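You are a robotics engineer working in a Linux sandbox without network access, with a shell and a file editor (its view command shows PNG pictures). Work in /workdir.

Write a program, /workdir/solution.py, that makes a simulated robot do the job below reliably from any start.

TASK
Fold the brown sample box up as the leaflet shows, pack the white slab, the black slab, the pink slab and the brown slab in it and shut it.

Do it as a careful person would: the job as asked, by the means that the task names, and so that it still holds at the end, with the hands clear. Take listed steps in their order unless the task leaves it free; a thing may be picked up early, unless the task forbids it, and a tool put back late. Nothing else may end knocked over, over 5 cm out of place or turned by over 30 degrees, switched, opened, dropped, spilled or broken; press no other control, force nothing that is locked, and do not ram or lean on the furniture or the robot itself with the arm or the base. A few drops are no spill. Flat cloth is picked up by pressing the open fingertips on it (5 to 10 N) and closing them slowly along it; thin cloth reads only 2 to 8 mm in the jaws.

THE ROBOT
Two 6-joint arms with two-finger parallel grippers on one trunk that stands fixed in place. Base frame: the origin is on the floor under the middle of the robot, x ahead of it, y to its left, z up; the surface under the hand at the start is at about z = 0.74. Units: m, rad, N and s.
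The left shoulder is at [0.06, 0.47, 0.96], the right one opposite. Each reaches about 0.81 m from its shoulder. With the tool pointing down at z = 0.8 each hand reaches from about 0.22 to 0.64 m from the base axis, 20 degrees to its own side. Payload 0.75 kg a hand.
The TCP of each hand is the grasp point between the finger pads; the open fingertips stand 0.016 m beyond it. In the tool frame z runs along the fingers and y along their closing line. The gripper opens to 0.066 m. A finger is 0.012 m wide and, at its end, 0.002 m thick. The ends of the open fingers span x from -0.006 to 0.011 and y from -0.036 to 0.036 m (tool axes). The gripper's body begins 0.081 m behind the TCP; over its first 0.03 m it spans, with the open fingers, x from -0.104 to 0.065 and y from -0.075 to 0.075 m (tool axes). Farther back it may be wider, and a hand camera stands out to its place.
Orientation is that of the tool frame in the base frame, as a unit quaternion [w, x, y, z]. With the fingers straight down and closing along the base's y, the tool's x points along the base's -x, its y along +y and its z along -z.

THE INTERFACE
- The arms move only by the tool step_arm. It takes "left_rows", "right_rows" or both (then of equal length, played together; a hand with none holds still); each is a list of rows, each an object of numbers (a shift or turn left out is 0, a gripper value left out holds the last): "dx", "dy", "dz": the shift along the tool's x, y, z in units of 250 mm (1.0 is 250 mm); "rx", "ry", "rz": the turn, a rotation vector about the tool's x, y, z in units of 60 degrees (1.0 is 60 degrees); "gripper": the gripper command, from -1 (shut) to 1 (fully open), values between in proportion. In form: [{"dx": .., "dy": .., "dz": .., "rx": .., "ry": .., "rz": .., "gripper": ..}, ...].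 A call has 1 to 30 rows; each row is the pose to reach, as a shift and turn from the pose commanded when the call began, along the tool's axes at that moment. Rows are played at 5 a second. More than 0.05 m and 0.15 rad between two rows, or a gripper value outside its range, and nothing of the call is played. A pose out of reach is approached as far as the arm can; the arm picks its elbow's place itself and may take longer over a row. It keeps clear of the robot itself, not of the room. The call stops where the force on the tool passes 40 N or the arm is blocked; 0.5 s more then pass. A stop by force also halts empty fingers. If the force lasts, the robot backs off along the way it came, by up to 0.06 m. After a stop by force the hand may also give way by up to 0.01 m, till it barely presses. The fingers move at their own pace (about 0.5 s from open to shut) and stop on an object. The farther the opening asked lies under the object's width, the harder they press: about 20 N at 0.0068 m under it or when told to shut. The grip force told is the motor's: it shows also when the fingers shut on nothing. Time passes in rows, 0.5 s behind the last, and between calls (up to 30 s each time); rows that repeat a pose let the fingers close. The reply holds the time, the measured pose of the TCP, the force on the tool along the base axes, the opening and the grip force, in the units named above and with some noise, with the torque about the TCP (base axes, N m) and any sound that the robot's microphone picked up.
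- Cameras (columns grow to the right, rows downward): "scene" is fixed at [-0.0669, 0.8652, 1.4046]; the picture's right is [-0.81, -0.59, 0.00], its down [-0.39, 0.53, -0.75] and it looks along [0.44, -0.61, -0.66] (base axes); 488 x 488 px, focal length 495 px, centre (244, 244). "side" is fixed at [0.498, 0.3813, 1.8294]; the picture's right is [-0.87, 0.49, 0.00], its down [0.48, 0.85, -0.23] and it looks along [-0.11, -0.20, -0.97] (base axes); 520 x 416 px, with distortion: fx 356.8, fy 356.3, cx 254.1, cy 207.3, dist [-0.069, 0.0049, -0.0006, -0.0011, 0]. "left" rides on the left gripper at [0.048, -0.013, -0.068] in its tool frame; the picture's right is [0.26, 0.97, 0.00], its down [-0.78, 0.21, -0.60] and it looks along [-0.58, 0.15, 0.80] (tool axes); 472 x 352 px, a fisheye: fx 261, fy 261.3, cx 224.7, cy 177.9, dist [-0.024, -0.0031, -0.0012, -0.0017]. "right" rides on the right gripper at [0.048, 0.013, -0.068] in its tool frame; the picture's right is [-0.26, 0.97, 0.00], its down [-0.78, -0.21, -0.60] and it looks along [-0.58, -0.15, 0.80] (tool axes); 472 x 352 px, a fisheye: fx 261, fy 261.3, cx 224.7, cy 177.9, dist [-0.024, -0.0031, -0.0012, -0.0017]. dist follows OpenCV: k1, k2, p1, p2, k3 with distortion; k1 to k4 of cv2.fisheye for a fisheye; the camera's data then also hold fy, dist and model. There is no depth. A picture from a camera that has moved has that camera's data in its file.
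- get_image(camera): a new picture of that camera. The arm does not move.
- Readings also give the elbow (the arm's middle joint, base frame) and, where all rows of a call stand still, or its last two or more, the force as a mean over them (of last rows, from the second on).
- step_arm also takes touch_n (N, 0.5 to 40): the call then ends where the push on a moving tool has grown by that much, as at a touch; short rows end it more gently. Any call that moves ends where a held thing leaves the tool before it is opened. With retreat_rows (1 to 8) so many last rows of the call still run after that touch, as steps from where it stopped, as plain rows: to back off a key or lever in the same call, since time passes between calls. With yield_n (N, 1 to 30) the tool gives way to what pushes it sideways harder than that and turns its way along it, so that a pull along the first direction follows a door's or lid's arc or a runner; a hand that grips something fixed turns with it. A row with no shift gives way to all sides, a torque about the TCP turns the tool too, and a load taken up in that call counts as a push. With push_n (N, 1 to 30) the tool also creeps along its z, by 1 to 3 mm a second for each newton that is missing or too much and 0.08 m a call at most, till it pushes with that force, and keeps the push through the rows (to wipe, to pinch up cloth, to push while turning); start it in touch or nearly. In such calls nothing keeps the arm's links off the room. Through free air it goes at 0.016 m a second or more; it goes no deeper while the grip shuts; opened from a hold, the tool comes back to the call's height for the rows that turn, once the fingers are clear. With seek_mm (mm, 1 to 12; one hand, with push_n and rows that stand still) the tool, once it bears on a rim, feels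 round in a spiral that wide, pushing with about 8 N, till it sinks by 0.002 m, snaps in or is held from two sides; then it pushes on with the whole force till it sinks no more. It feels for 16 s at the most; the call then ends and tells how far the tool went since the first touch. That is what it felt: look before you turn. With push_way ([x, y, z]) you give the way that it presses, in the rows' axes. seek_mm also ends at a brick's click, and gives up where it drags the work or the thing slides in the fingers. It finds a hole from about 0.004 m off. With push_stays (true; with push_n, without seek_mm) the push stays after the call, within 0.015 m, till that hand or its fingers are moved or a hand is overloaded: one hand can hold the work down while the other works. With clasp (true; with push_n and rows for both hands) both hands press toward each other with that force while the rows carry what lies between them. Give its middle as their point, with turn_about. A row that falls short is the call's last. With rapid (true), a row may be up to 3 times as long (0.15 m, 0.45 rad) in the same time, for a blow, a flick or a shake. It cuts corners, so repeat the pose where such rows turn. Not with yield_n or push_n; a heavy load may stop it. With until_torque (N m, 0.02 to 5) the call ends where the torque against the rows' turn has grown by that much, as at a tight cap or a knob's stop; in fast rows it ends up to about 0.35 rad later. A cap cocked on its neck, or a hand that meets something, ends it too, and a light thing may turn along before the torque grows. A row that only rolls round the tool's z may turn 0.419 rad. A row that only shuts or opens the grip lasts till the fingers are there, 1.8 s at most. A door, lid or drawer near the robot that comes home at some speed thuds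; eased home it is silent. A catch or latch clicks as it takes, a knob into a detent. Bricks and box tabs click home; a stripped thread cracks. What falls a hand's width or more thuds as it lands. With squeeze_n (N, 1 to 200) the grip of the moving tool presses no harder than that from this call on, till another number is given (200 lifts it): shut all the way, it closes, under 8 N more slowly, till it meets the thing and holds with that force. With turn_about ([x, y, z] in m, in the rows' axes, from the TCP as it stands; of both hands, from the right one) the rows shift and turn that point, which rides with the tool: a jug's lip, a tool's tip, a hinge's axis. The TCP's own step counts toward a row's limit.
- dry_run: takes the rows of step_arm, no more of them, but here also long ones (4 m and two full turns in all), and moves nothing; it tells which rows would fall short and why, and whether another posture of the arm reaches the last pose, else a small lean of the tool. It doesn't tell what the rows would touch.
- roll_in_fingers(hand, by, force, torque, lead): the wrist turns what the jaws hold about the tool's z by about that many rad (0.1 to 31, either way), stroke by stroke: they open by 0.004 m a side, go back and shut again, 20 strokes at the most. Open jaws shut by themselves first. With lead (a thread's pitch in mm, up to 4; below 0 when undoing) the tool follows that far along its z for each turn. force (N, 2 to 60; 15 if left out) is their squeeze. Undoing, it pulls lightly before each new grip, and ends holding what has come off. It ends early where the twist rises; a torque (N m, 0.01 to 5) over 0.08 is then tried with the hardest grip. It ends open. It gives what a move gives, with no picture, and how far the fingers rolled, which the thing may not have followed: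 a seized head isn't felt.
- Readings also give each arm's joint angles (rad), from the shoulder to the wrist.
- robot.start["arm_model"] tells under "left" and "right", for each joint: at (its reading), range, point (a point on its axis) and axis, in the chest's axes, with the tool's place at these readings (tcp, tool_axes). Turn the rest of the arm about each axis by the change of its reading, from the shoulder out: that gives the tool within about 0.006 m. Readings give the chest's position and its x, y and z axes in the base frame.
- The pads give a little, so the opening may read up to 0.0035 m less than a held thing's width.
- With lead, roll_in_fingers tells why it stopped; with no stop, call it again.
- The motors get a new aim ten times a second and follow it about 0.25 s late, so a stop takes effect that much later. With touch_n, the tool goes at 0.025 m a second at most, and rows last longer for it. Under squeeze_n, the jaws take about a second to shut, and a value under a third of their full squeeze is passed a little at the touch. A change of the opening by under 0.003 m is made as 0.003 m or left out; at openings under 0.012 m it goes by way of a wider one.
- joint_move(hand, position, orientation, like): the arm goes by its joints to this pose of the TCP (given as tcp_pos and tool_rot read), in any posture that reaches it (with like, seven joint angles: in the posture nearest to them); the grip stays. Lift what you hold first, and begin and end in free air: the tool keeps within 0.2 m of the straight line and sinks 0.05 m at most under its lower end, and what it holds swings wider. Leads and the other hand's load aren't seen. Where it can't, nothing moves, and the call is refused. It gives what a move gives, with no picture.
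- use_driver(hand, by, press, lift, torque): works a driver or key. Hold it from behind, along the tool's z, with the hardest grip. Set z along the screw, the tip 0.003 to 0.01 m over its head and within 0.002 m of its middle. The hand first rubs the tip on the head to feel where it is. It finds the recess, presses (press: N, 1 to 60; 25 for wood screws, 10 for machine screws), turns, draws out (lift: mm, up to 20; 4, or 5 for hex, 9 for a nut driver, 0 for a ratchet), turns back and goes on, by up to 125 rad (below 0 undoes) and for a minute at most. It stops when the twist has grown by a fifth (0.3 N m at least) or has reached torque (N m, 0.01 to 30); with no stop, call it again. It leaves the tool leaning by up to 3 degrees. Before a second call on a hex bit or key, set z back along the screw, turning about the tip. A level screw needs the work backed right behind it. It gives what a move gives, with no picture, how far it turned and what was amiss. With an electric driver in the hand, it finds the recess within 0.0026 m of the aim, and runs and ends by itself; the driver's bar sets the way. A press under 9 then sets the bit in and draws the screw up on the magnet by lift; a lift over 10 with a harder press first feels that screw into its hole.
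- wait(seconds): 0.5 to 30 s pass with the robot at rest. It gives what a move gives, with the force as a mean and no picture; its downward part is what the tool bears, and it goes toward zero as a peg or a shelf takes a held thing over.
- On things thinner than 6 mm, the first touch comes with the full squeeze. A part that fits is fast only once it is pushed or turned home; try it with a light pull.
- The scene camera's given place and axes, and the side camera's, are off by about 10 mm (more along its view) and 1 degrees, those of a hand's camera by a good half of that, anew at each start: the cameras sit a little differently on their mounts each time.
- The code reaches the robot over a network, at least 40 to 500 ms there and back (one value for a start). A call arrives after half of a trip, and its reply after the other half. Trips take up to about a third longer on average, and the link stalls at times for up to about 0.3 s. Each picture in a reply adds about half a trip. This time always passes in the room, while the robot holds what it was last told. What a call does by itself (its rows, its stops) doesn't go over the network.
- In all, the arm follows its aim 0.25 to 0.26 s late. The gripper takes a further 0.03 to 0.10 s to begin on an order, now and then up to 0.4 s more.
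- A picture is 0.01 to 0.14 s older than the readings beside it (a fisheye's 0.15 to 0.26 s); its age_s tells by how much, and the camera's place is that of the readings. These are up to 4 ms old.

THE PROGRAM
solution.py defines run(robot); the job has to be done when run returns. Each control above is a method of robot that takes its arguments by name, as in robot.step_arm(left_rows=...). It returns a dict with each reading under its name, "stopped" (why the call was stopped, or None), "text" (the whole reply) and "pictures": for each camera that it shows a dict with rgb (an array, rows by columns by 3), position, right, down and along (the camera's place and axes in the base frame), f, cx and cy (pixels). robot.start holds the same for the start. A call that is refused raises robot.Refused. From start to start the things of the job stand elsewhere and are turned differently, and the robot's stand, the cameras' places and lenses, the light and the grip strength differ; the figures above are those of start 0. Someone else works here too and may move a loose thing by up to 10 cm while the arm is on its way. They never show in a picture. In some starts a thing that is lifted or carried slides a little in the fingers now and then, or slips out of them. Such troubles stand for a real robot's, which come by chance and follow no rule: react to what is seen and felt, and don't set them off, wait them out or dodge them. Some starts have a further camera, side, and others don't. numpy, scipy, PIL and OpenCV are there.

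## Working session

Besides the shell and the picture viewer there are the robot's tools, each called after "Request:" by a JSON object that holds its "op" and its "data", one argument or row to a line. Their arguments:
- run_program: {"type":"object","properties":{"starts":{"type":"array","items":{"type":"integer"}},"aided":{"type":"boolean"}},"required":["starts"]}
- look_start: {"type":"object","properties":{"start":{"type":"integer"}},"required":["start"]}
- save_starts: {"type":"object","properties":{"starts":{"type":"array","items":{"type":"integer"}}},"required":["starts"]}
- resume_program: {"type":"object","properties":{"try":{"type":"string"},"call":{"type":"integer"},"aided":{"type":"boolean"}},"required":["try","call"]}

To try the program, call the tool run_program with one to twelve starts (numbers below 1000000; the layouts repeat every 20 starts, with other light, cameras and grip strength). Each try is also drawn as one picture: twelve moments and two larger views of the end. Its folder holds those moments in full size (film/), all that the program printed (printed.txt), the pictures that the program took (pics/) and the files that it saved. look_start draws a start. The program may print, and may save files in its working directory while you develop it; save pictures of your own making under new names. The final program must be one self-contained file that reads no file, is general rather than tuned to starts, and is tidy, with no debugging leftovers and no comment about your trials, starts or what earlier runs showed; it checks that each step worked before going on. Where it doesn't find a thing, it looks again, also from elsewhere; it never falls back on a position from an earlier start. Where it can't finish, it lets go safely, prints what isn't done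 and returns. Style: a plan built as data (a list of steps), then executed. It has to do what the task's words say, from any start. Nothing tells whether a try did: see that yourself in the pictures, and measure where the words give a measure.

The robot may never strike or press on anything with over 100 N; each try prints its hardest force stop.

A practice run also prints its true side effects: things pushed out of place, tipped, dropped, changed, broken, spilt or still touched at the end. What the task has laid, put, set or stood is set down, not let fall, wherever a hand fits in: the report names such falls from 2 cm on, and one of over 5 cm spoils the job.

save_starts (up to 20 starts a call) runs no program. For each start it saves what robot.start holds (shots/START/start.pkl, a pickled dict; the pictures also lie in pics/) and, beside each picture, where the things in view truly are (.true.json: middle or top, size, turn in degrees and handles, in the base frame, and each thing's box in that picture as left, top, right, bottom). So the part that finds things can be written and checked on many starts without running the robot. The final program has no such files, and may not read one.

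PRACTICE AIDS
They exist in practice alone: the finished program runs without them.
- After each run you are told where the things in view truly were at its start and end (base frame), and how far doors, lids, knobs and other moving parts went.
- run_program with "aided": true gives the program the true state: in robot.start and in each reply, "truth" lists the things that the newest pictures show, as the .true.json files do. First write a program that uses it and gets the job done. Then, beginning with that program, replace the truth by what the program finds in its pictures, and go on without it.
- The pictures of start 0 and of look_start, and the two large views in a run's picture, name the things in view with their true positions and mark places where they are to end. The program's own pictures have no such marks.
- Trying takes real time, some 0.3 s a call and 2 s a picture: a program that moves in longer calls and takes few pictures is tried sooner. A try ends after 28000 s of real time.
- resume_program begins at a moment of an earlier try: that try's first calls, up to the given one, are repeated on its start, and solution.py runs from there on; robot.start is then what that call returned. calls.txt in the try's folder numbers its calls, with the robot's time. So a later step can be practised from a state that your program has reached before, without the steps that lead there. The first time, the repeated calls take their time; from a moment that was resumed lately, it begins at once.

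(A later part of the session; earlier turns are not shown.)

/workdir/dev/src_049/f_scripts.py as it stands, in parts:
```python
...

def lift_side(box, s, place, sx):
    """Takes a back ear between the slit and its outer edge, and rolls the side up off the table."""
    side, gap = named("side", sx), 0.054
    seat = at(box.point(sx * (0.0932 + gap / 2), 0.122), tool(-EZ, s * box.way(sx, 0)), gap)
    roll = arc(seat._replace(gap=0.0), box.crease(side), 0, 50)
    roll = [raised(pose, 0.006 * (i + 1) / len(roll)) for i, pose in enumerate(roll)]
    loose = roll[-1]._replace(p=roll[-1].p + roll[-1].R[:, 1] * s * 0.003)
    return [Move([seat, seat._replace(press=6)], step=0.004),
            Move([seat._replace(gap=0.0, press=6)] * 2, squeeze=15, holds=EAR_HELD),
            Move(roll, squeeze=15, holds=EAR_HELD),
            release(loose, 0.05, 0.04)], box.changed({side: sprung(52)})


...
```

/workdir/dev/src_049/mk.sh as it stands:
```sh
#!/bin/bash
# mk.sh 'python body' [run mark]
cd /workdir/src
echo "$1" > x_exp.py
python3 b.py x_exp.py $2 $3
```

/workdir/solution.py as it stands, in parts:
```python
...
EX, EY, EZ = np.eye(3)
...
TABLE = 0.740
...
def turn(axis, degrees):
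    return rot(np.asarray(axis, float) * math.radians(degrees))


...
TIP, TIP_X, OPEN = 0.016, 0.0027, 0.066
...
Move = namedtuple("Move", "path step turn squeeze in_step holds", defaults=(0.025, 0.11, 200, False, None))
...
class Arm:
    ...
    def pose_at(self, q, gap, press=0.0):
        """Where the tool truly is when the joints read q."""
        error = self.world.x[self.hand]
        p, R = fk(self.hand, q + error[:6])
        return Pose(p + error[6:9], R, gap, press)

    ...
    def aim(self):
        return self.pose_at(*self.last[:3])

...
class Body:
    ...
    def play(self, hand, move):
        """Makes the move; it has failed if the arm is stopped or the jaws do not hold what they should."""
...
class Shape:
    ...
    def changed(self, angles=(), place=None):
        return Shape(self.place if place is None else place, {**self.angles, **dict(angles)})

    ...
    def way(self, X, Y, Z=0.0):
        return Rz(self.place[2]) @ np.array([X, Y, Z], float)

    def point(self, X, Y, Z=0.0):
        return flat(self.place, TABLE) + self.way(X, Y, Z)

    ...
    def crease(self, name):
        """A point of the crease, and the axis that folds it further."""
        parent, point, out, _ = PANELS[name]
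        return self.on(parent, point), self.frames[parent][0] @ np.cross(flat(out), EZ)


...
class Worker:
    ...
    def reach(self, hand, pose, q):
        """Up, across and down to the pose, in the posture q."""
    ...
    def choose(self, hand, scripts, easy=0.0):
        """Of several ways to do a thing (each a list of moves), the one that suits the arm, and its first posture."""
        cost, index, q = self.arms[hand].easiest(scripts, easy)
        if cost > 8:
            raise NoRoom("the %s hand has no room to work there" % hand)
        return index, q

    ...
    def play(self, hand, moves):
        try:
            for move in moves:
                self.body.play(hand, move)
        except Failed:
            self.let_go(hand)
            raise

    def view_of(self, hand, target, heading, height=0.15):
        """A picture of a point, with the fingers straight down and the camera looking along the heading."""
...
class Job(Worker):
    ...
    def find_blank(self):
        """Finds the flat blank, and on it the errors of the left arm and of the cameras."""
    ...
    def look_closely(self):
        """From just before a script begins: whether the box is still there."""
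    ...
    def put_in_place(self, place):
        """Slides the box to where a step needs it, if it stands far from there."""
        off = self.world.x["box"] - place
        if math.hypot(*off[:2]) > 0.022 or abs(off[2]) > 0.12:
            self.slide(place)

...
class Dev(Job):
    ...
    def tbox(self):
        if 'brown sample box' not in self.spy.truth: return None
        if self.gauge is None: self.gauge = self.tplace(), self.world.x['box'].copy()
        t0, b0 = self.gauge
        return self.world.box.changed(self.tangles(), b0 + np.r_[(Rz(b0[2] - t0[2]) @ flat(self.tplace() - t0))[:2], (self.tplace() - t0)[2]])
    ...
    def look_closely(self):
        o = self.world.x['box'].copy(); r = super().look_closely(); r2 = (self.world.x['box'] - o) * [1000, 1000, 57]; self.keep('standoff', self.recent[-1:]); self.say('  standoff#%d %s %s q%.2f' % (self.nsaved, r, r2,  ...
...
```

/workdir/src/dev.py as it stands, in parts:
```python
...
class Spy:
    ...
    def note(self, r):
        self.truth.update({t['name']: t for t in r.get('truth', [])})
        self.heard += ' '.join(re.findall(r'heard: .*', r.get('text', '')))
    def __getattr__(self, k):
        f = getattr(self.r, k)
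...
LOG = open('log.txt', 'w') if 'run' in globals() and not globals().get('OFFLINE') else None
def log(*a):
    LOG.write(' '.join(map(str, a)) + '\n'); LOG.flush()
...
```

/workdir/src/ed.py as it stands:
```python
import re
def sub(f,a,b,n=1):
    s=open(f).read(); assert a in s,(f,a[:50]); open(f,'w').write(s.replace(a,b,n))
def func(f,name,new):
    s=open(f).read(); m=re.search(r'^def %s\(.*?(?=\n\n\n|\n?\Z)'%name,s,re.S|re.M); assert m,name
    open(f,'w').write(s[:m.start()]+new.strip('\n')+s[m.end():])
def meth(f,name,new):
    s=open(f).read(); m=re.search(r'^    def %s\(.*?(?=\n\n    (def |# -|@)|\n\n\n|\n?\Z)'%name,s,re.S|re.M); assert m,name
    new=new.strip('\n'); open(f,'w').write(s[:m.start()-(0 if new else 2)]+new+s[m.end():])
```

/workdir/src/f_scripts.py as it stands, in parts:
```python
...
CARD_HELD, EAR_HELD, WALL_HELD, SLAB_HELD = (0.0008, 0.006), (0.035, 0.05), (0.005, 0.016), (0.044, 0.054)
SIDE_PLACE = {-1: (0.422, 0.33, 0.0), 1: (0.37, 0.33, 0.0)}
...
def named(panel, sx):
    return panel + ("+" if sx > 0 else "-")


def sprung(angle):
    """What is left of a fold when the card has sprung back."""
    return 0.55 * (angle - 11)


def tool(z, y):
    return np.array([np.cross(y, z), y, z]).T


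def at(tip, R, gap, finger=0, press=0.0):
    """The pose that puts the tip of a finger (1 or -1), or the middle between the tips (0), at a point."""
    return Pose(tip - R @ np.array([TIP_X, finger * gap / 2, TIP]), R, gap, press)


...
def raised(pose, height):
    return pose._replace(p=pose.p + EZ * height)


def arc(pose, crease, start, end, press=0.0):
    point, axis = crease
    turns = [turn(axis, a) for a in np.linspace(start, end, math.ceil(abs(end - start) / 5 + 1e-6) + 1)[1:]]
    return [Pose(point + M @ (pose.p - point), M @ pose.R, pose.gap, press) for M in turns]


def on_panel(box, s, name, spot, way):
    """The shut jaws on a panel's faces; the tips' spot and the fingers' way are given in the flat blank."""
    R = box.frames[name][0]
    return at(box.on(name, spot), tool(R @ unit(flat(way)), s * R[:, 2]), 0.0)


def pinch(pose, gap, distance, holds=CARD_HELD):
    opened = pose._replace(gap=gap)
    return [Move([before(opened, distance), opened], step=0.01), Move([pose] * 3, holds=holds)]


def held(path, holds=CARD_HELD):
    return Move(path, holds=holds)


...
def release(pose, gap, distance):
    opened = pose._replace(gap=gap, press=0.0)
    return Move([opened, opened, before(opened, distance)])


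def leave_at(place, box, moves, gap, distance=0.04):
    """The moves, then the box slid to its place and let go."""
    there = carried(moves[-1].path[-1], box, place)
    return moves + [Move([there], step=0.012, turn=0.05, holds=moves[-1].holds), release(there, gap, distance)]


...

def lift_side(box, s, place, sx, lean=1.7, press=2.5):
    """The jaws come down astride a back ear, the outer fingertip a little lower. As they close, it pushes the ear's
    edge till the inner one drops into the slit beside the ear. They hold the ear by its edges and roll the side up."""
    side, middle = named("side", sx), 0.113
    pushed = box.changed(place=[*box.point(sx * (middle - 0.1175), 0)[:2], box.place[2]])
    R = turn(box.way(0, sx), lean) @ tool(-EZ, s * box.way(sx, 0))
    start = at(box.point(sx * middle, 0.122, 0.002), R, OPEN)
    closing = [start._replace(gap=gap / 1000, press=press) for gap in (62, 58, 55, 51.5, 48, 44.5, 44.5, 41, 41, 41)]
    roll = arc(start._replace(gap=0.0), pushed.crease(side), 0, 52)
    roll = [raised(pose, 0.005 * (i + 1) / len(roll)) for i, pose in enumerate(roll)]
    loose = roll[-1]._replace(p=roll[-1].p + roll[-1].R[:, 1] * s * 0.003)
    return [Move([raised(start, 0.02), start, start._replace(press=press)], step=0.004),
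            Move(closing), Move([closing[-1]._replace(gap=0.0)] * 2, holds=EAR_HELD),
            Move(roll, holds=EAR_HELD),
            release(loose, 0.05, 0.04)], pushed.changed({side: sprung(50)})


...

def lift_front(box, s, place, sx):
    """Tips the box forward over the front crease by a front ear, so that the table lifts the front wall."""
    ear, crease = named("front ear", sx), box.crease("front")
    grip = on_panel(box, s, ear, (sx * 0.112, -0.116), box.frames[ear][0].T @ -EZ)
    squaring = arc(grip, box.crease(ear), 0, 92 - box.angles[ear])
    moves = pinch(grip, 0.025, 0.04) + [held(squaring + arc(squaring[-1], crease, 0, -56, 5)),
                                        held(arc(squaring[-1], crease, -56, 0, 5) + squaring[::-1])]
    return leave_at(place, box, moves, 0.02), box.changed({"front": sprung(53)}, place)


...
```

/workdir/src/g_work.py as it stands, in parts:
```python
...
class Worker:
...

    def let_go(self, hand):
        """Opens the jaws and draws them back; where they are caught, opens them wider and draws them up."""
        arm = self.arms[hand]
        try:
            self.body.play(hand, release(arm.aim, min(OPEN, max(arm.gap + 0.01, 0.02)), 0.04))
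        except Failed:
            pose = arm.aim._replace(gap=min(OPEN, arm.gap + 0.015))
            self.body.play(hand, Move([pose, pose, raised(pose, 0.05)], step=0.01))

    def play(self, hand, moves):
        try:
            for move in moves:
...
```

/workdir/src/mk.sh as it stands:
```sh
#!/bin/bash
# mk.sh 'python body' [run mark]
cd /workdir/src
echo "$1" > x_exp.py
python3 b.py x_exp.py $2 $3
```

Request:
{"op": "run_program", "data": {
  "starts": [4,0],
  "aided": true
}}

```text
start 4: the program ran to its end; ended at 441 s after 185 calls; force stops 0; side effects: none; picture: runs/055_start4/film.png
truly, at the start (base frame, m): brown sample box middle [0.288, 0.194, 0.741], turned -6.0 degrees; white slab middle [0.42, -0.112, 0.759], turned 173.0 degrees; brown sample box inside top [0.288, 0.196, 0.743], turned -6.0 degrees; black slab middle [0.331, -0.098, 0.759], turned 168.0 degrees; pink slab middle [0.404, -0.216, 0.759], turned 170.0 degrees; brown slab middle [0.315, -0.202, 0.759], turned 175.0 degrees; sample job board middle [0.368, -0.157, 0.744], turned 171.0 degrees; brown sample box front wall middle [0.276, 0.073, 0.741], turned to -0.0 degrees (shut 90.0, open 0.0); brown sample box right front ear middle [0.393, 0.061, 0.741], turned to -0.0 degrees (shut 90.0, open 0.0); brown sample box right side middle [0.405, 0.183, 0.741], turned to 0.0 degrees (shut 90.0, open 0.0); brown sample box wall top middle [0.273, 0.044, 0.741], turned to -0.0 degrees (shut 90.0, open 0.0); brown sample box inner wall middle [0.27, 0.016, 0.741], turned to 0.0 degrees (shut 90.0, open 0.0); brown sample box left front ear middle [0.16, 0.084, 0.741], turned to -0.0 degrees (shut 90.0, open 0.0); brown sample box left side middle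 [0.172, 0.206, 0.741], turned to -0.0 degrees (shut 90.0, open 0.0); brown sample box back wall middle [0.3, 0.316, 0.741], turned to -0.0 degrees (shut 90.0, open 0.0); brown sample box right back ear middle [0.417, 0.304, 0.741], turned to 0.0 degrees (shut 90.0, open 0.0)
truly, at the end (base frame, m): brown sample box middle [0.32, 0.291, 0.742], turned 4.0 degrees; white slab middle [0.42, -0.112, 0.759], turned 173.0 degrees; brown sample box inside top [0.32, 0.293, 0.743], turned 4.0 degrees; black slab middle [0.331, -0.098, 0.759], turned 168.0 degrees; pink slab middle [0.404, -0.216, 0.759], turned 170.0 degrees; brown slab middle [0.315, -0.202, 0.759], turned 175.0 degrees; brown sample box left side middle [0.203, 0.283, 0.742], turned to 0.8 degrees (shut 90.0, open 0.0); brown sample box back wall middle [0.311, 0.413, 0.742], turned to 0.0 degrees (shut 90.0, open 0.0); brown sample box left back ear middle [0.194, 0.404, 0.742], turned to 0.5 degrees (shut 90.0, open 0.0); brown sample box front wall middle [0.329, 0.169, 0.742], turned to -0.0 degrees (shut 90.0, open 0.0); brown sample box left front ear middle [0.212, 0.16, 0.742], turned to -0.0 degrees (shut 90.0, open 0.0); brown sample box wall top middle [0.331, 0.14, 0.741], turned to 0.0 degrees (shut 90.0, open 0.0); brown sample box right side middle [0.437, 0.299, 0.742], turned to 0.0 degrees (shut 90.0, open 0.0); brown sample box inner wall middle [0.333, 0.112, 0.742], turned to 0.0 degrees (shut 90.0, open 0.0); brown sample box right back ear middle [0.428, 0.421, 0.742], turned to -0.0 degrees (shut 90.0, open 0.0); brown sample box right front ear middle [0.445, 0.177, 0.742], turned to 0.1 degrees (shut 90.0, open 0.0)
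truly, parts that move: brown sample box front wall turns from 90 (shut) to 0 (open) degrees: -0 at the start, -0 to -0 on the way, -0 at the end; brown sample box right front ear turns from 90 (shut) to 0 (open) degrees: -0 at the start, -0 to 0.1 on the way, 0.1 at the end; brown sample box right side turns from 90 (shut) to 0 (open) degrees: 0 at the start, 0 to 1.4 on the way, 0 at the end; brown sample box wall top turns from 90 (shut) to 0 (open) degrees: -0 at the start, -0 to -0 on the way, 0 at the end; brown sample box inner wall turns from 90 (shut) to 0 (open) degrees: 0 at the start, 0 to 0 on the way, 0 at the end; brown sample box left front ear turns from 90 (shut) to 0 (open) degrees: -0 at the start, -0 to -0 on the way, -0 at the end; brown sample box left side turns from 90 (shut) to 0 (open) degrees: -0 at the start, -0 to 1.9 on the way, 0.8 at the end; brown sample box back wall turns from 90 (shut) to 0 (open) degrees: -0 at the start, -0 to -0 on the way, 0 at the end
-1 +0 1.7 2.5: F7 | x-1 z1.8 F12 g65.9 b-0 | x1 z1.9 F18 g55.5 b1 | x1 z1.9 F18 g55.5 b1 FAIL
-1 -2 1.7 2.5: F6 | x-1 z2.2 F8 g65.9 b-0 | x0 z2.1 F16 g50.0 b-3 | x0 z2.1 F16 g50.0 b-4 FAIL
-1 +3 1.7 2.5: F7 | x-0 z2.1 F6 g65.9 b-0 | x3 z2.0 F15 g49.2 b3 | x3 z1.3 F7 g44.4 b2
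-1 +0 1.7 0.5: F7 | x0 z2.2 F8 g65.9 b-0 | x2 z2.2 F18 g48.8 b-0 | x2 z2.2 F18 g47.7 b-0
-1 +0 2.5 2.5: F7 | x0 z1.7 F10 g65.5 b-0 | x3 z1.5 F15 g52.5 b1 | x3 z1.9 F17 g50.0 b1 FAIL
-1 +0 1.0 2.5: F7 | x0 z2.6 F12 g65.5 b-1 | x2 z2.4 F18 g53.6 b1 | x2 z2.4 F18 g53.6 b1 FAIL
1 +0 1.7 2.5: F5 | x1 z2.2 F10 g65.9 b0 | x0 z0.8 F9 g44.8 b-4 | x0 z0.8 F9 g44.4 b-4
1 -2 1.7 2.5: F5 | x-1 z2.0 F13 g65.9 b0 | x0 z2.4 F13 g44.0 b-6 | x0 z2.8 F8 g0.0 b-23 FAIL
1 +3 1.7 2.5: F5 | x-1 z2.0 F9 g65.9 b0 | x1 z1.1 F8 g44.8 b0 | x1 z0.3 F7 g44.4 b0
1 +0 1.7 0.5: F5 | x0 z1.9 F6 g65.9 b0 | x-0 z1.5 F4 g44.8 b-4 | x-0 z1.5 F5 g44.4 b-4
1 +0 2.5 2.5: F4 | x-0 z2.0 F9 g65.9 b0 | x-0 z2.0 F10 g44.0 b-4 | x1 z2.7 F9 g0.0 b-19 FAIL
1 +0 1.0 2.5: F6 | x1 z2.8 F13 g65.9 b0 | x-0 z1.0 F9 g44.8 b-3 | x-0 z1.0 F10 g44.4 b-3

start 0: the program ran to its end; ended at 366 s after 198 calls; force stops 0; side effects: none; picture: runs/055_start0/film.png
truly, at the start (base frame, m): brown sample box middle [0.43, 0.306, 0.741], turned 2.0 degrees; white slab middle [0.488, -0.065, 0.759], turned -152.0 degrees; brown sample box inside top [0.43, 0.307, 0.743], turned 2.0 degrees; black slab middle [0.407, -0.104, 0.759], turned -157.0 degrees; pink slab middle [0.534, -0.159, 0.759], turned -155.0 degrees; brown slab middle [0.453, -0.198, 0.759], turned -150.0 degrees; brown sample box left front ear middle [0.317, 0.18, 0.741], turned to -0.0 degrees (shut 90.0, open 0.0); sample job board middle [0.47, -0.131, 0.744], turned -154.0 degrees; brown sample box wall top middle [0.435, 0.155, 0.741], turned to -0.0 degrees (shut 90.0, open 0.0); brown sample box front wall middle [0.434, 0.184, 0.741], turned to -0.0 degrees (shut 90.0, open 0.0); brown sample box inner wall middle [0.435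, 0.126, 0.741], turned to 0.0 degrees (shut 90.0, open 0.0); brown sample box left side middle [0.313, 0.302, 0.741], turned to 0.0 degrees (shut 90.0, open 0.0); brown sample box right front ear middle [0.551, 0.187, 0.741], turned to -0.0 degrees (shut 90.0, open 0.0); brown sample box left back ear middle [0.309, 0.424, 0.741], turned to 0.0 degrees (shut 90.0, open 0.0); brown sample box right side middle [0.547, 0.31, 0.741], turned to 0.0 degrees (shut 90.0, open 0.0); brown sample box back wall middle [0.426, 0.428, 0.741], turned to -0.0 degrees (shut 90.0, open 0.0)
truly, at the end (base frame, m): brown sample box middle [0.389, 0.317, 0.742], turned 3.0 degrees; white slab middle [0.488, -0.065, 0.759], turned -152.0 degrees; brown sample box inside top [0.389, 0.319, 0.743], turned 3.0 degrees; black slab middle [0.407, -0.104, 0.759], turned -157.0 degrees; pink slab middle [0.534, -0.159, 0.759], turned -155.0 degrees; brown slab middle [0.453, -0.198, 0.759], turned -150.0 degrees; brown sample box left side middle [0.272, 0.311, 0.742], turned to 0.0 degrees (shut 90.0, open 0.0); brown sample box left back ear middle [0.265, 0.432, 0.742], turned to 0.1 degrees (shut 90.0, open 0.0); brown sample box left front ear middle [0.28, 0.188, 0.742], turned to 0.0 degrees (shut 90.0, open 0.0); brown sample box back wall middle [0.382, 0.44, 0.742], turned to 0.0 degrees (shut 90.0, open 0.0); brown sample box front wall middle [0.396, 0.195, 0.742], turned to -0.0 degrees (shut 90.0, open 0.0); brown sample box wall top middle [0.398, 0.167, 0.741], turned to 0.0 degrees (shut 90.0, open 0.0); brown sample box right side middle [0.506, 0.324, 0.742], turned to 0.0 degrees (shut 90.0, open 0.0); brown sample box inner wall middle [0.4, 0.138, 0.742], turned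 to 0.0 degrees (shut 90.0, open 0.0); brown sample box right back ear middle [0.499, 0.446, 0.742], turned to 0.0 degrees (shut 90.0, open 0.0); brown sample box left lid wing middle [0.268, 0.553, 0.742], turned to 0.2 degrees (shut 90.0, open 0.0)
truly, parts that move: brown sample box left front ear turns from 90 (shut) to 0 (open) degrees: -0 at the start, -0 to -0 on the way, 0 at the end; brown sample box wall top turns from 90 (shut) to 0 (open) degrees: -0 at the start, -0 to -0 on the way, 0 at the end; brown sample box front wall turns from 90 (shut) to 0 (open) degrees: -0 at the start, -0 to 0.1 on the way, -0 at the end; brown sample box inner wall turns from 90 (shut) to 0 (open) degrees: 0 at the start, 0 to 0 on the way, 0 at the end; brown sample box left side turns from 90 (shut) to 0 (open) degrees: 0 at the start, 0 to 0.9 on the way, 0 at the end; brown sample box right front ear turns from 90 (shut) to 0 (open) degrees: -0 at the start, -0 to -0 on the way, 0 at the end; brown sample box left back ear turns from 90 (shut) to 0 (open) degrees: 0 at the start, -0.1 to 0.5 on the way, 0.1 at the end; brown sample box right side turns from 90 (shut) to 0 (open) degrees: 0 at the start, -0.1 to 1.1 on the way, 0 at the end
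-1 +0 1.7 2.5: F5 | x0 z1.9 F10 g65.7 b-0 | x2 z2.1 F14 g44.3 b-2 | x2 z2.1 F13 g44.1 b-2
-1 -2 1.7 2.5: F4 | x3 z1.9 F13 g65.4 b-0 | x2 z1.0 F9 g44.7 b-4 | x2 z0.9 F10 g44.5 b-4
-1 +3 1.7 2.5: F5 | x-0 z1.9 F13 g65.0 b-0 | x1 z2.2 F19 g48.4 b1 | x1 z2.0 F18 g48.2 b1
-1 +0 1.7 0.5: F5 | x1 z2.6 F5 g66.0 b-0 | x1 z2.4 F3 g44.9 b-3 | x1 z2.4 F4 g44.5 b-3
-1 +0 2.5 2.5: F5 | x2 z1.4 F10 g66.0 b-0 | x3 z0.6 F11 g44.7 b-2 | x2 z0.6 F13 g44.5 b-2
-1 +0 1.0 2.5: F6 | x0 z1.6 F16 g64.4 b-0 | x0 z2.0 F15 g52.4 b-0 | x2 z2.0 F19 g48.6 b-0
1 +0 1.7 2.5: F4 | x-2 z1.5 F10 g66.0 b0 | x1 z0.9 F7 g44.9 b-3 | x1 z0.9 F5 g44.5 b-3
1 -2 1.7 2.5: F4 | x-1 z1.5 F10 g65.7 b0 | x-0 z2.4 F8 g44.1 b-6 | x1 z3.3 F7 g0.0 b-20 FAIL
1 +3 1.7 2.5: F4 | x1 z2.0 F7 g65.7 b0 | x2 z1.1 F8 g44.7 b-0 | x1 z1.1 F4 g44.5 b-0
1 +0 1.7 0.5: F3 | x-4 z2.2 F8 g65.9 b0 | x-2 z1.1 F4 g44.9 b-5 | x-2 z1.1 F3 g44.5 b-5
1 +0 2.5 2.5: F5 | x-1 z1.5 F9 g65.3 b0 | x1 z1.7 F7 g44.3 b-3 | x1 z1.7 F9 g44.2 b-3
1 +0 1.0 2.5: F4 | x1 z2.0 F12 g66.0 b0 | x0 z1.1 F6 g44.7 b-3 | x0 z1.1 F6 g44.5 b-3
```

```bash
cd /workdir/src; export PYTHONPATH=/workdir/src; cat > /tmp/e1.py <<'EOF'
from ed import *
func('f_scripts.py','lift_side','''
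def lift_side(box, s, place, sx, lean=1.7, press=3, draw=0.012):
    """The jaws come down astride a back ear, the outer fingertip a little lower. As they close, it meets the ear's
    edge, and the inner one slides into the slit beside the ear. They hold the ear by its edges and roll the side up.
    The card is only ever slid toward the robot: the other way the fingertips would dig in."""
    side, start, end = named("side", sx), 0.113, 0.113 + draw * (sx < 0)
    slid = box.changed(place=[*box.point(sx * (end - 0.1175), 0)[:2], box.place[2]])

    def astride(X, gap, lean, height, press):
        R = turn(box.way(0, sx), lean) @ tool(-EZ, s * box.way(sx, 0))
        return at(box.point(sx * X, 0.122, height), R, gap, 0, press)

    above, seat = astride(start, OPEN, lean, 0.002, 0), astride(end, 0.0465, 0.3, 0.0005, 4)
    closing = [astride(X, gap, lean, 0.002, press) for X, gap in np.linspace((start, OPEN), (end, seat.gap), 7)]
    roll = arc(seat._replace(gap=0.0), slid.crease(side), 0, 52)
    roll = [raised(pose, 0.006 * (i + 1) / len(roll)) for i, pose in enumerate(roll)]
    loose = roll[-1]._replace(p=roll[-1].p + roll[-1].R[:, 1] * s * 0.003)
    return [Move([raised(above, 0.02), above, closing[0]], step=0.004), Move(closing[1:]), Move([seat], turn=0.012),
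            Move([seat._replace(gap=0.0)] * 2, holds=EAR_HELD), Move(roll, holds=EAR_HELD),
            release(loose, 0.05, 0.04)], slid.changed({side: sprung(50)})
''')
EOF
python3 /tmp/e1.py
cat > body_lift.txt <<'EOF'
def run(robot):
    W=Dev(robot); A=W.arms['left']; W.find_blank(); W.tbox()
    for sx,cases in ((-1,((0,1.7,3,.012),(-.002,1.7,3,.012),(.003,1.7,3,.012),(0,1.7,5,.012),(0,1.2,3,.012),(0,1.7,3,.018),(0,1.2,5,.018))),(1,((0,1.7,3,0),(-.002,1.7,3,0),(.003,1.7,3,0),(-.002,1.2,3,0)))):
        for off,*args in cases:
            W.put_in_place(SIDE_PLACE[sx])
            box=W.world.box; moves=[lift_side(box,s,None,sx,*args)[0] for s in (1,-1)]; i,q=W.choose('left',moves); s=(1,-1)[i]
            W.reach('left',moves[i][0].path[0],q); W.look_closely(); t0=W.tbox(); box=W.world.box
            moves,after=lift_side(box.changed(place=[*box.point(sx*off,0)[:2],box.place[2]]),s,None,sx,*args); line='%d %+.0f %s:'%(sx,off*1000,' '.join(map(str,args)))
            try:
                for m in moves[:4]:
                    try: W.body.play('left',m)
                    finally:
                        p=A.pose_at(A.q,A.gap); e=p.p-A.aim.p
                        line+=' | x%.0f z%.1f F%d g%.1f b%.0f'%(e@box.way(sx,0)*1000,(p.p[2]-TIP-TABLE)*1000,W.body.reply['left_wrist_force'][2],A.gap*1000,(W.tbox().place[0]-t0.place[0])*1000*sx)
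            except Failed as e: line+=' FAIL'
            print(line); o=A.aim._replace(gap=.048,press=0); W.body.play('left',Move([o,raised(o,.03)]))
            W.view_of('left',box.point(0,.05),.5); W.world.box=W.tbox()
EOF
./mk.sh "$(cat body_lift.txt)" && grep -c "draw=0.012" ../solution.py
```

```text
1
```

Request:
{"op": "run_program", "data": {
  "starts": [4,0],
  "aided": true
}}

```text
start 4: the program crashed; ended at 192 s after 142 calls; force stops 1, the hardest at 65 N; side effects: none; picture: runs/056_start4/film.png
truly, at the start (base frame, m): brown sample box middle [0.288, 0.194, 0.741], turned -6.0 degrees; white slab middle [0.42, -0.112, 0.759], turned 173.0 degrees; brown sample box inside top [0.288, 0.196, 0.743], turned -6.0 degrees; black slab middle [0.331, -0.098, 0.759], turned 168.0 degrees; pink slab middle [0.404, -0.216, 0.759], turned 170.0 degrees; brown slab middle [0.315, -0.202, 0.759], turned 175.0 degrees; sample job board middle [0.368, -0.157, 0.744], turned 171.0 degrees; brown sample box front wall middle [0.276, 0.073, 0.741], turned to -0.0 degrees (shut 90.0, open 0.0); brown sample box right front ear middle [0.393, 0.061, 0.741], turned to -0.0 degrees (shut 90.0, open 0.0); brown sample box right side middle [0.405, 0.183, 0.741], turned to 0.0 degrees (shut 90.0, open 0.0); brown sample box wall top middle [0.273, 0.044, 0.741], turned to -0.0 degrees (shut 90.0, open 0.0); brown sample box inner wall middle [0.27, 0.016, 0.741], turned to 0.0 degrees (shut 90.0, open 0.0); brown sample box left front ear middle [0.16, 0.084, 0.741], turned to -0.0 degrees (shut 90.0, open 0.0); brown sample box left side middle [0.172, 0.206, 0.741], turned to -0.0 degrees (shut 90.0, open 0.0); brown sample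 box back wall middle [0.3, 0.316, 0.741], turned to -0.0 degrees (shut 90.0, open 0.0); brown sample box right back ear middle [0.417, 0.304, 0.741], turned to 0.0 degrees (shut 90.0, open 0.0)
truly, at the end (base frame, m): brown sample box middle [0.395, 0.315, 0.742], turned 0.0 degrees; white slab middle [0.42, -0.112, 0.759], turned 173.0 degrees; brown sample box inside top [0.395, 0.317, 0.743], turned 0.0 degrees; black slab middle [0.331, -0.098, 0.759], turned 168.0 degrees; pink slab middle [0.404, -0.216, 0.759], turned 170.0 degrees; brown slab middle [0.315, -0.202, 0.759], turned 175.0 degrees; brown sample box left side middle [0.278, 0.315, 0.742], turned to 0.6 degrees (shut 90.0, open 0.0); brown sample box left back ear middle [0.278, 0.436, 0.742], turned to 0.2 degrees (shut 90.0, open 0.0); brown sample box left front ear middle [0.279, 0.192, 0.742], turned to 0.0 degrees (shut 90.0, open 0.0); brown sample box back wall middle [0.395, 0.438, 0.742], turned to -0.0 degrees (shut 90.0, open 0.0); brown sample box front wall middle [0.396, 0.193, 0.742], turned to -0.0 degrees (shut 90.0, open 0.0); brown sample box wall top middle [0.397, 0.164, 0.741], turned to 0.0 degrees (shut 90.0, open 0.0); brown sample box inner wall middle [0.397, 0.136, 0.742], turned to 0.0 degrees (shut 90.0, open 0.0); brown sample box right side middle [0.513, 0.316, 0.742], turned to 0.0 degrees (shut 90.0, open 0.0); brown sample box right back ear middle [0.512, 0.438, 0.742], turned to 0.0 degrees (shut 90.0, open 0.0); brown sample box right front ear middle [0.513, 0.194, 0.742], turned to 0.0 degrees (shut 90.0, open 0.0)
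truly, parts that move: brown sample box front wall turns from 90 (shut) to 0 (open) degrees: -0 at the start, -0 to 0.1 on the way, -0 at the end; brown sample box right front ear turns from 90 (shut) to 0 (open) degrees: -0 at the start, -0 to 0.1 on the way, 0 at the end; brown sample box right side turns from 90 (shut) to 0 (open) degrees: 0 at the start, 0 to 0 on the way, 0 at the end; brown sample box wall top turns from 90 (shut) to 0 (open) degrees: -0 at the start, -0 to -0 on the way, 0 at the end; brown sample box inner wall turns from 90 (shut) to 0 (open) degrees: 0 at the start, 0 to 0 on the way, 0 at the end; brown sample box left front ear turns from 90 (shut) to 0 (open) degrees: -0 at the start, -0 to -0 on the way, 0 at the end; brown sample box left side turns from 90 (shut) to 0 (open) degrees: -0 at the start, -0 to 0.6 on the way, 0.6 at the end; brown sample box back wall turns from 90 (shut) to 0 (open) degrees: -0 at the start, -0 to -0 on the way, -0 at the end
-1 +0 1.7 3 0.012: | x-0 z1.9 F13 g65.5 b-0 | x-2 z2.6 F-10 g46.2 b4 | x-1 z2.5 F18 g45.5 b5 | x0 z3.3 F-1 g35.5 b7 FAIL
-1 -2 1.7 3 0.012: | x-1 z1.5 F11 g65.9 b-0 | x-1 z1.1 F-9 g46.2 b3 | x2 z0.3 F8 g46.2 b5 | x2 z-0.0 F14 g44.4 b6
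-1 +3 1.7 3 0.012: | x-1 z1.5 F12 g65.5 b-0 | x-1 z1.1 F-8 g46.6 b6 | x0 z0.2 F8 g46.6 b8 | x0 z0.1 F9 g44.4 b8
-1 +0 1.7 5 0.012: | x-0 z2.0 F15 g65.5 b-0 | x1 z1.3 F-7 g46.6 b5 | x1 z0.2 F8 g47.0 b6 | x1 z0.2 F9 g44.4 b6
-1 +0 1.2 3 0.012: | x1 z2.5 F15 g65.1 b-1 | x-1 z1.9 F-7 g46.2 b4 | x1 z0.1 F6 g46.2 b6 | x1 z0.4 F10 g44.4 b6
Traceback (most recent call last):
  File "solution.py", line 1799, in run
    box=W.world.box; moves=[lift_side(box,s,None,sx,*args)[0] for s in (1,-1)]; i,q=W.choose('left',moves); s=(1,-1)[i]
                                                                                    ~~~~~~~~^^^^^^^^^^^^^^
  File "solution.py", line 1286, in choose
    raise NoRoom("the %s hand has no room to work there" % hand)
<run_path>.NoRoom: the left hand has no room to work there

start 0: the program ran to its end; ended at 372 s after 265 calls; force stops 0; side effects: none; picture: runs/056_start0/film.png
truly, at the start (base frame, m): brown sample box middle [0.43, 0.306, 0.741], turned 2.0 degrees; white slab middle [0.488, -0.065, 0.759], turned -152.0 degrees; brown sample box inside top [0.43, 0.307, 0.743], turned 2.0 degrees; black slab middle [0.407, -0.104, 0.759], turned -157.0 degrees; pink slab middle [0.534, -0.159, 0.759], turned -155.0 degrees; brown slab middle [0.453, -0.198, 0.759], turned -150.0 degrees; brown sample box left front ear middle [0.317, 0.18, 0.741], turned to -0.0 degrees (shut 90.0, open 0.0); sample job board middle [0.47, -0.131, 0.744], turned -154.0 degrees; brown sample box wall top middle [0.435, 0.155, 0.741], turned to -0.0 degrees (shut 90.0, open 0.0); brown sample box front wall middle [0.434, 0.184, 0.741], turned to -0.0 degrees (shut 90.0, open 0.0); brown sample box inner wall middle [0.435,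 0.126, 0.741], turned to 0.0 degrees (shut 90.0, open 0.0); brown sample box left side middle [0.313, 0.302, 0.741], turned to 0.0 degrees (shut 90.0, open 0.0); brown sample box right front ear middle [0.551, 0.187, 0.741], turned to -0.0 degrees (shut 90.0, open 0.0); brown sample box left back ear middle [0.309, 0.424, 0.741], turned to 0.0 degrees (shut 90.0, open 0.0); brown sample box right side middle [0.547, 0.31, 0.741], turned to 0.0 degrees (shut 90.0, open 0.0); brown sample box back wall middle [0.426, 0.428, 0.741], turned to -0.0 degrees (shut 90.0, open 0.0)
truly, at the end (base frame, m): brown sample box middle [0.366, 0.325, 0.742], turned 10.0 degrees; white slab middle [0.488, -0.065, 0.759], turned -152.0 degrees; brown sample box inside top [0.366, 0.326, 0.743], turned 10.0 degrees; black slab middle [0.407, -0.104, 0.759], turned -157.0 degrees; pink slab middle [0.534, -0.159, 0.759], turned -155.0 degrees; brown slab middle [0.453, -0.198, 0.759], turned -150.0 degrees; brown sample box left side middle [0.251, 0.305, 0.742], turned to 0.6 degrees (shut 90.0, open 0.0); brown sample box left back ear middle [0.23, 0.425, 0.742], turned to 0.0 degrees (shut 90.0, open 0.0); brown sample box back wall middle [0.346, 0.445, 0.741], turned to -0.0 degrees (shut 90.0, open 0.0); brown sample box left front ear middle [0.272, 0.184, 0.742], turned to -0.0 degrees (shut 90.0, open 0.0); brown sample box front wall middle [0.387, 0.204, 0.742], turned to -0.0 degrees (shut 90.0, open 0.0); brown sample box wall top middle [0.392, 0.176, 0.741], turned to 0.0 degrees (shut 90.0, open 0.0); brown sample box right side middle [0.482, 0.344, 0.742], turned to 1.3 degrees (shut 90.0, open 0.0); brown sample box inner wall middle [0.397, 0.148, 0.742], turned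 to 0.0 degrees (shut 90.0, open 0.0); brown sample box left lid wing middle [0.22, 0.546, 0.742], turned to 0.0 degrees (shut 90.0, open 0.0); brown sample box right back ear middle [0.461, 0.464, 0.742], turned to -0.1 degrees (shut 90.0, open 0.0)
truly, parts that move: brown sample box left front ear turns from 90 (shut) to 0 (open) degrees: -0 at the start, -0 to -0 on the way, -0 at the end; brown sample box wall top turns from 90 (shut) to 0 (open) degrees: -0 at the start, -0 to -0 on the way, 0 at the end; brown sample box front wall turns from 90 (shut) to 0 (open) degrees: -0 at the start, -0 to 0.1 on the way, -0 at the end; brown sample box inner wall turns from 90 (shut) to 0 (open) degrees: 0 at the start, 0 to 0 on the way, 0 at the end; brown sample box left side turns from 90 (shut) to 0 (open) degrees: 0 at the start, 0 to 0.7 on the way, 0.6 at the end; brown sample box right front ear turns from 90 (shut) to 0 (open) degrees: -0 at the start, -0 to -0 on the way, 0 at the end; brown sample box left back ear turns from 90 (shut) to 0 (open) degrees: 0 at the start, -0.1 to 0.5 on the way, 0 at the end; brown sample box right side turns from 90 (shut) to 0 (open) degrees: 0 at the start, 0 to 1.7 on the way, 1.3 at the end
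-1 +0 1.7 3 0.012: | x0 z1.5 F9 g65.7 b-0 | x2 z1.6 F-6 g46.8 b7 | x2 z-0.4 F8 g46.7 b8 | x1 z0.1 F7 g44.5 b8
-1 -2 1.7 3 0.012: | x3 z1.5 F14 g65.1 b-0 | x1 z1.0 F-7 g46.5 b3 | x2 z-0.1 F9 g46.7 b5 | x1 z-0.2 F11 g44.5 b4
-1 +3 1.7 3 0.012: | x1 z1.6 F11 g65.4 b-0 | x-0 z1.7 F-8 g46.7 b7 | x2 z-0.1 F4 g46.7 b9 | x1 z-0.0 F5 g44.6 b8
-1 +0 1.7 5 0.012: | x1 z1.7 F8 g65.4 b-0 | x0 z1.1 F-7 g46.3 b6 | x1 z0.3 F4 g46.3 b7 | x1 z-0.1 F8 g44.5 b6
-1 +0 1.2 3 0.012: | x0 z1.9 F6 g65.9 b-0 | x-2 z1.5 F-7 g46.3 b5 | x0 z-0.1 F5 g46.1 b7 | x0 z-0.3 F4 g44.5 b7
-1 +0 1.7 3 0.018: | x0 z1.8 F8 g65.4 b-0 | x-1 z0.6 F-6 g46.0 b10 | x1 z-0.0 F7 g46.1 b12 | x1 z-0.2 F11 g44.6 b12
-1 +0 1.2 5 0.018: | x1 z1.9 F8 g65.5 b-0 | x1 z1.2 F-7 g46.4 b12 | x2 z-0.1 F3 g46.3 b12 | x2 z-0.2 F4 g44.6 b12
1 +0 1.7 3 0: | x-1 z1.6 F7 g65.7 b0 | x-1 z1.6 F8 g49.0 b-3 | x-0 z2.7 F0 g49.0 b-3 | x-1 z2.5 F0 g44.5 b-5
1 -2 1.7 3 0: | x-2 z1.1 F10 g66.0 b0 | x-1 z1.9 F10 g50.8 b-4 | x-0 z2.3 F0 g49.1 b-4 | x-1 z1.8 F0 g44.5 b-6
1 +3 1.7 3 0: | x0 z1.4 F7 g65.7 b0 | x-0 z1.8 F7 g48.0 b0 | x0 z2.8 F1 g48.0 b0 | x-1 z1.4 F0 g44.5 b-3
1 -2 1.2 3 0: | x-1 z1.6 F10 g65.9 b0 | x-0 z2.6 F8 g50.4 b-4 | x-0 z2.4 F2 g50.2 b-4 | x1 z3.2 F0 g44.1 b-7
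```

```bash
cd /workdir/runs/056_start4; ls | head -8; grep -n -i "stop\|65 N" calls.txt | cut -c1-250 | head; sed -n 38,48p calls.txt | cut -c1-200; cat log.txt | head -20
```

```text
calls.txt
film
film.png
log.txt
pics
printed.txt
solution.py
views_001.pkl
38 48.9 s joint_move
39 50.2 s step_arm
40 50.3 s get_image
41 50.5 s get_image
42 53.9 s joint_move
43 55.2 s step_arm
44 55.3 s get_image
45 57.6 s joint_move
46 58.8 s step_arm
47 58.9 s get_image
48 60.9 s joint_move
  standoff#1 True [-0.1 -0.   0. ] q0.81 | box 288,194 y-6 
  . e[-1  1  1] F[-2  1 17] g65.9 | box 288,194 y-6 
  . e[-3 -3  0] F[-15   0  12] g65.9 | box 386,282 y-4 
  . e[0 0 1] F[ -4   1 -10] g65.9 | box 387,283 y-4 
  survey#2 q0.71  d[ 1 27  0]  | box 387,283 y-4 
  find#3 [-2.9 -3.   1.2] | box 387,283 y-4 
  survey#4 q0.96  d[0 0 0]  | box 387,283 y-4 
  standoff#5 True [-1.6  0.2 -0.2] q0.91 | box 387,283 y-4 
  standoff#6 True [ 0.2 -0.8 -0.2] q0.79 | box 380,284 y-3 
  . e[-2  0  0] F[ 3 -2 14] g65.9 | box 380,284 y-3 
  . e[-3 -4  0] F[-14   0  11] g65.5 | box 407,308 y-3 
  . e[0 0 1] F[-2  0 -8] g65.9 | box 408,309 y-3 
  survey#7 q0.96  d[0 0 0]  | box 408,309 y-3 
  standoff#8 True [-0.8 -0.  -0.1] q0.89 | box 408,309 y-3 
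  standoff#9 True [-0.7 -0.3 -0.7] q0.89 | box 402,310 y-2 
  standoff#10 True [ 0.3 -0.4  0. ] q0.85 | box 394,310 y-1 
  . e[0 0 0] F[ 1  1 16] g65.5 | box 394,310 y-1 
  . e[-4 -4  0] F[-17   2  14] g65.9 | box 407,314 y-1 
  . e[ 1 -1 -1] F[-2  0 -9] g65.5 | box 408,315 y-1 
  survey#11 q0.96  d[1 0 0]  | box 408,315 y-1 
```

```bash
cd /workdir/src; export PYTHONPATH=/workdir/src
cat > /tmp/e1.py <<'EOF'
from ed import *
sub('f_scripts.py','def lift_side(box, s, place, sx, lean=1.7, press=3, draw=0.012):','def lift_side(box, s, place, sx):')
sub('f_scripts.py','0.113, 0.113 + draw * (sx < 0)','0.113, 0.113 if sx > 0 else 0.127')
sub('f_scripts.py','''astride(start, OPEN, lean, 0.002, 0), astride(end, 0.0465, 0.3, 0.0005, 4)
    closing = [astride(X, gap, lean, 0.002, press) for''','''astride(start, OPEN, 1.6, 0.002, 0), astride(end, 0.046, 0.3, 0.0005, 5 + sx)
    closing = [astride(X, gap, 1.6, 0.002, 3 - sx / 2) for''')
func('f_scripts.py','lift_front','''
def lift_front(box, s, place, sx):
    """Tips the box forward over the front crease by a side, so that the table lifts the front wall."""
    grip, crease = on_panel(box, s, named("side", sx), (sx * 0.108, -0.072), (-sx, -0.35)), box.crease("front")
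    moves = pinch(grip, 0.025, 0.05) + [held(arc(grip, crease, 0, -30, 3)), held(arc(grip, crease, -30, -60, 3)), held(arc(grip, crease, -60, 0, 2))]
    return leave_at(place, box, moves, 0.025, 0.05), box.changed({"front": sprung(53)}, place)
''')
sub('dev.py',"""        self.heard += ' '.join(re.findall(r'heard: .*', r.get('text', '')))""","""        self.heard += ' '.join(re.findall(r'heard: .*', r.get('text', '')))
        if r.get('stopped') and LOG: log('  STOP@%d' % self.n, r['stopped'][:110])""")
meth('g_work.py','let_go','''
    def let_go(self, hand):
        """Stops pressing, opens the jaws and draws them back; where they are caught, opens them wider and rises."""
        arm = self.arms[hand]
        try:
            self.body.play(hand, Move([raised(arm.pose_at(arm.q, arm.last.gap), 0.003)]))
            self.body.play(hand, release(arm.aim, min(OPEN, max(arm.gap + 0.01, 0.02)), 0.04))
        except Failed:
            pose = arm.aim._replace(gap=min(OPEN, arm.gap + 0.015))
            self.body.play(hand, Move([pose, pose, raised(pose, 0.05)], step=0.01))
''')
EOF
python3 /tmp/e1.py && ./mk.sh "UNTIL='lift the front wall'; TRIES=2" 051_start4 314
```

```text
051_start4 call 314
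```

Request:
{"op": "resume_program", "data": {
  "try": "051_start4",
  "call": 314,
  "aided": true
}}

```text
start 4: the program ran to its end; ended at 683 s after 58 calls; force stops 3, the hardest at 58 N; side effects: none; picture: runs/057_start4/film.png
truly, at the start (base frame, m): brown sample box middle [0.288, 0.194, 0.741], turned -6.0 degrees; white slab middle [0.42, -0.112, 0.759], turned 173.0 degrees; brown sample box inside top [0.288, 0.196, 0.743], turned -6.0 degrees; black slab middle [0.331, -0.098, 0.759], turned 168.0 degrees; pink slab middle [0.404, -0.216, 0.759], turned 170.0 degrees; brown slab middle [0.315, -0.202, 0.759], turned 175.0 degrees; sample job board middle [0.368, -0.157, 0.744], turned 171.0 degrees; brown sample box front wall middle [0.276, 0.073, 0.741], turned to -0.0 degrees (shut 90.0, open 0.0); brown sample box right front ear middle [0.393, 0.061, 0.741], turned to -0.0 degrees (shut 90.0, open 0.0); brown sample box right side middle [0.405, 0.183, 0.741], turned to 0.0 degrees (shut 90.0, open 0.0); brown sample box wall top middle [0.273, 0.044, 0.741], turned to -0.0 degrees (shut 90.0, open 0.0); brown sample box inner wall middle [0.27, 0.016, 0.741], turned to 0.0 degrees (shut 90.0, open 0.0); brown sample box left front ear middle [0.16, 0.084, 0.741], turned to -0.0 degrees (shut 90.0, open 0.0); brown sample box left side middle [0.172, 0.206, 0.741], turned to -0.0 degrees (shut 90.0, open 0.0); brown sample box back wall middle [0.3, 0.316, 0.741], turned to -0.0 degrees (shut 90.0, open 0.0); brown sample box right back ear middle [0.417, 0.304, 0.741], turned to 0.0 degrees (shut 90.0, open 0.0)
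truly, at the end (base frame, m): brown sample box middle [0.353, 0.34, 0.742], turned -2.0 degrees; white slab middle [0.42, -0.112, 0.759], turned 173.0 degrees; brown sample box inside top [0.353, 0.341, 0.743], turned -2.0 degrees; black slab middle [0.331, -0.098, 0.759], turned 168.0 degrees; pink slab middle [0.404, -0.216, 0.759], turned 170.0 degrees; brown slab middle [0.315, -0.202, 0.759], turned 175.0 degrees; brown sample box right front ear middle [0.423, 0.225, 0.771], turned to 50.4 degrees (shut 90.0, open 0.0); brown sample box front wall middle [0.349, 0.218, 0.745], turned to 7.0 degrees (shut 90.0, open 0.0); brown sample box right side middle [0.449, 0.336, 0.767], turned to 78.5 degrees (shut 90.0, open 0.0); brown sample box wall top middle [0.347, 0.189, 0.748], turned to 1.2 degrees (shut 90.0, open 0.0); brown sample box inner wall middle [0.346, 0.161, 0.753], turned to 1.3 degrees (shut 90.0, open 0.0); brown sample box left front ear middle [0.275, 0.236, 0.774], turned to 64.1 degrees (shut 90.0, open 0.0); brown sample box right back ear middle [0.425, 0.434, 0.772], turned to 81.7 degrees (shut 90.0, open 0.0); brown sample box left side middle [0.254, 0.343, 0.766], turned to 72.4 degrees (shut 90.0, open 0.0); brown sample box left back ear middle [0.284, 0.439, 0.774], turned to 82.6 degrees (shut 90.0, open 0.0); brown sample box back wall middle [0.357, 0.462, 0.741], turned to -0.0 degrees (shut 90.0, open 0.0)
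truly, parts that move: brown sample box front wall turns from 90 (shut) to 0 (open) degrees: -0 at the start, -0 to 21.9 on the way, 7 at the end; brown sample box right front ear turns from 90 (shut) to 0 (open) degrees: -0 at the start, -3.6 to 129.1 on the way, 50.4 at the end; brown sample box right side turns from 90 (shut) to 0 (open) degrees: 0 at the start, 0 to 124.4 on the way, 78.5 at the end; brown sample box wall top turns from 90 (shut) to 0 (open) degrees: -0 at the start, -0 to 5 on the way, 1.2 at the end; brown sample box inner wall turns from 90 (shut) to 0 (open) degrees: 0 at the start, 0 to 1.3 on the way, 1.3 at the end; brown sample box left front ear turns from 90 (shut) to 0 (open) degrees: -0 at the start, -1.3 to 127.9 on the way, 64.1 at the end; brown sample box left side turns from 90 (shut) to 0 (open) degrees: -0 at the start, -0 to 77.8 on the way, 72.4 at the end; brown sample box back wall turns from 90 (shut) to 0 (open) degrees: -0 at the start, -3.3 to 0.7 on the way, -0 at the end
STOPPED could not lift the front wall
372 calls 99 s
```

```bash
cd /workdir/runs/057_start4; cat log.txt | cut -c1-200; ls film
```

```text
== lift the front wall (mark 314, 0 s)
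  standoff#1 True [ 1.   0.1 -0.1] q0.97 | box 368,326 y4 S-=72 S+=77 FE-=64 FE+=65 BE-=83 BE+=82 
  . e[0 1 1] F[ 5 -2  5] g25.5 | box 368,326 y4 
  . e[0 0 0] F[5 1 8] g1.9 | box 369,326 y4 
  . e[ 1 -1  1] F[17 -5 -7] g1.9 | box 355,339 y-3 
  . e[ 0 -1 -1] F[-2  0 -7] g20.0 | box 355,339 y-3 
  survey#2 q0.95  d[0 0 0]  | box 355,339 y-3 
  standoff#3 True [ 0.6  0.1 -0.3] q0.95 | box 355,339 y-3 
  . e[0 0 1] F[4 0 5] g25.5 | box 355,339 y-3 
  . e[1 0 0] F[13 -1 12] g1.9 | box 355,339 y-3 
  . e[-2  1 -4] F[-16  10   4] g2.2 | box 350,325 y-1 t12 F=9 B=-3 
  . e[2 2 1] F[-15  18  11] g3.0 | box 349,304 y1 t27 FE+=53 F=22 R=4 
  . e[ 0 -1  0] F[11 -5  6] g2.2 | box 351,335 y-1 FE+=50 F=7 R=1 B=0 
  . e[ 1 -1  0] F[11 -4 -8] g2.2 | box 353,338 y-2 
  . e[-1 -2  0] F[-4  0 -8] g25.2 | box 354,340 y-3 
  survey#4 q0.94 F8 d[ 0 -1  0] FE++6 | box 354,340 y-3 
== lift the front wall (mark 351, 59 s)
  standoff#5 True [ 1.   0.1 -0.2] q0.95 | box 354,340 y-3 
  . e[ 0 -1  2] F[5 0 5] g25.5 | box 354,340 y-3 
  . e[-1  0  0] F[0 2 7] g1.9 | box 354,340 y-3 
  . e[-1  1 -3] F[-16  11   4] g2.2 | box 352,328 y-2 t18 F=17 B=-3 
  . e[1 1 3] F[-15  17  11] g3.0 | box 349,306 y1 t28 F=21 R=5 
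  . e[ 0  1 -1] F[ 7 -2  2] g2.2 | box 353,338 y-1 F=7 R=1 B=0 
  . e[ 1  0 -1] F[12 -4 -6] g2.2 | box 353,339 y-2 
  . e[ 0 -3  0] F[-4  0 -8] g25.2 | box 353,340 y-2 
  survey#6 q0.93 F9 d[ 0 -1  0]  | box 353,340 y-2 
end | box 353,340 y-2 
00_23s.png
01_47s.png
02_71s.png
03_101s.png
04_142s.png
05_190s.png
06_237s.png
07_294s.png
08_362s.png
09_479s.png
10_598s.png
11_683s.png
```

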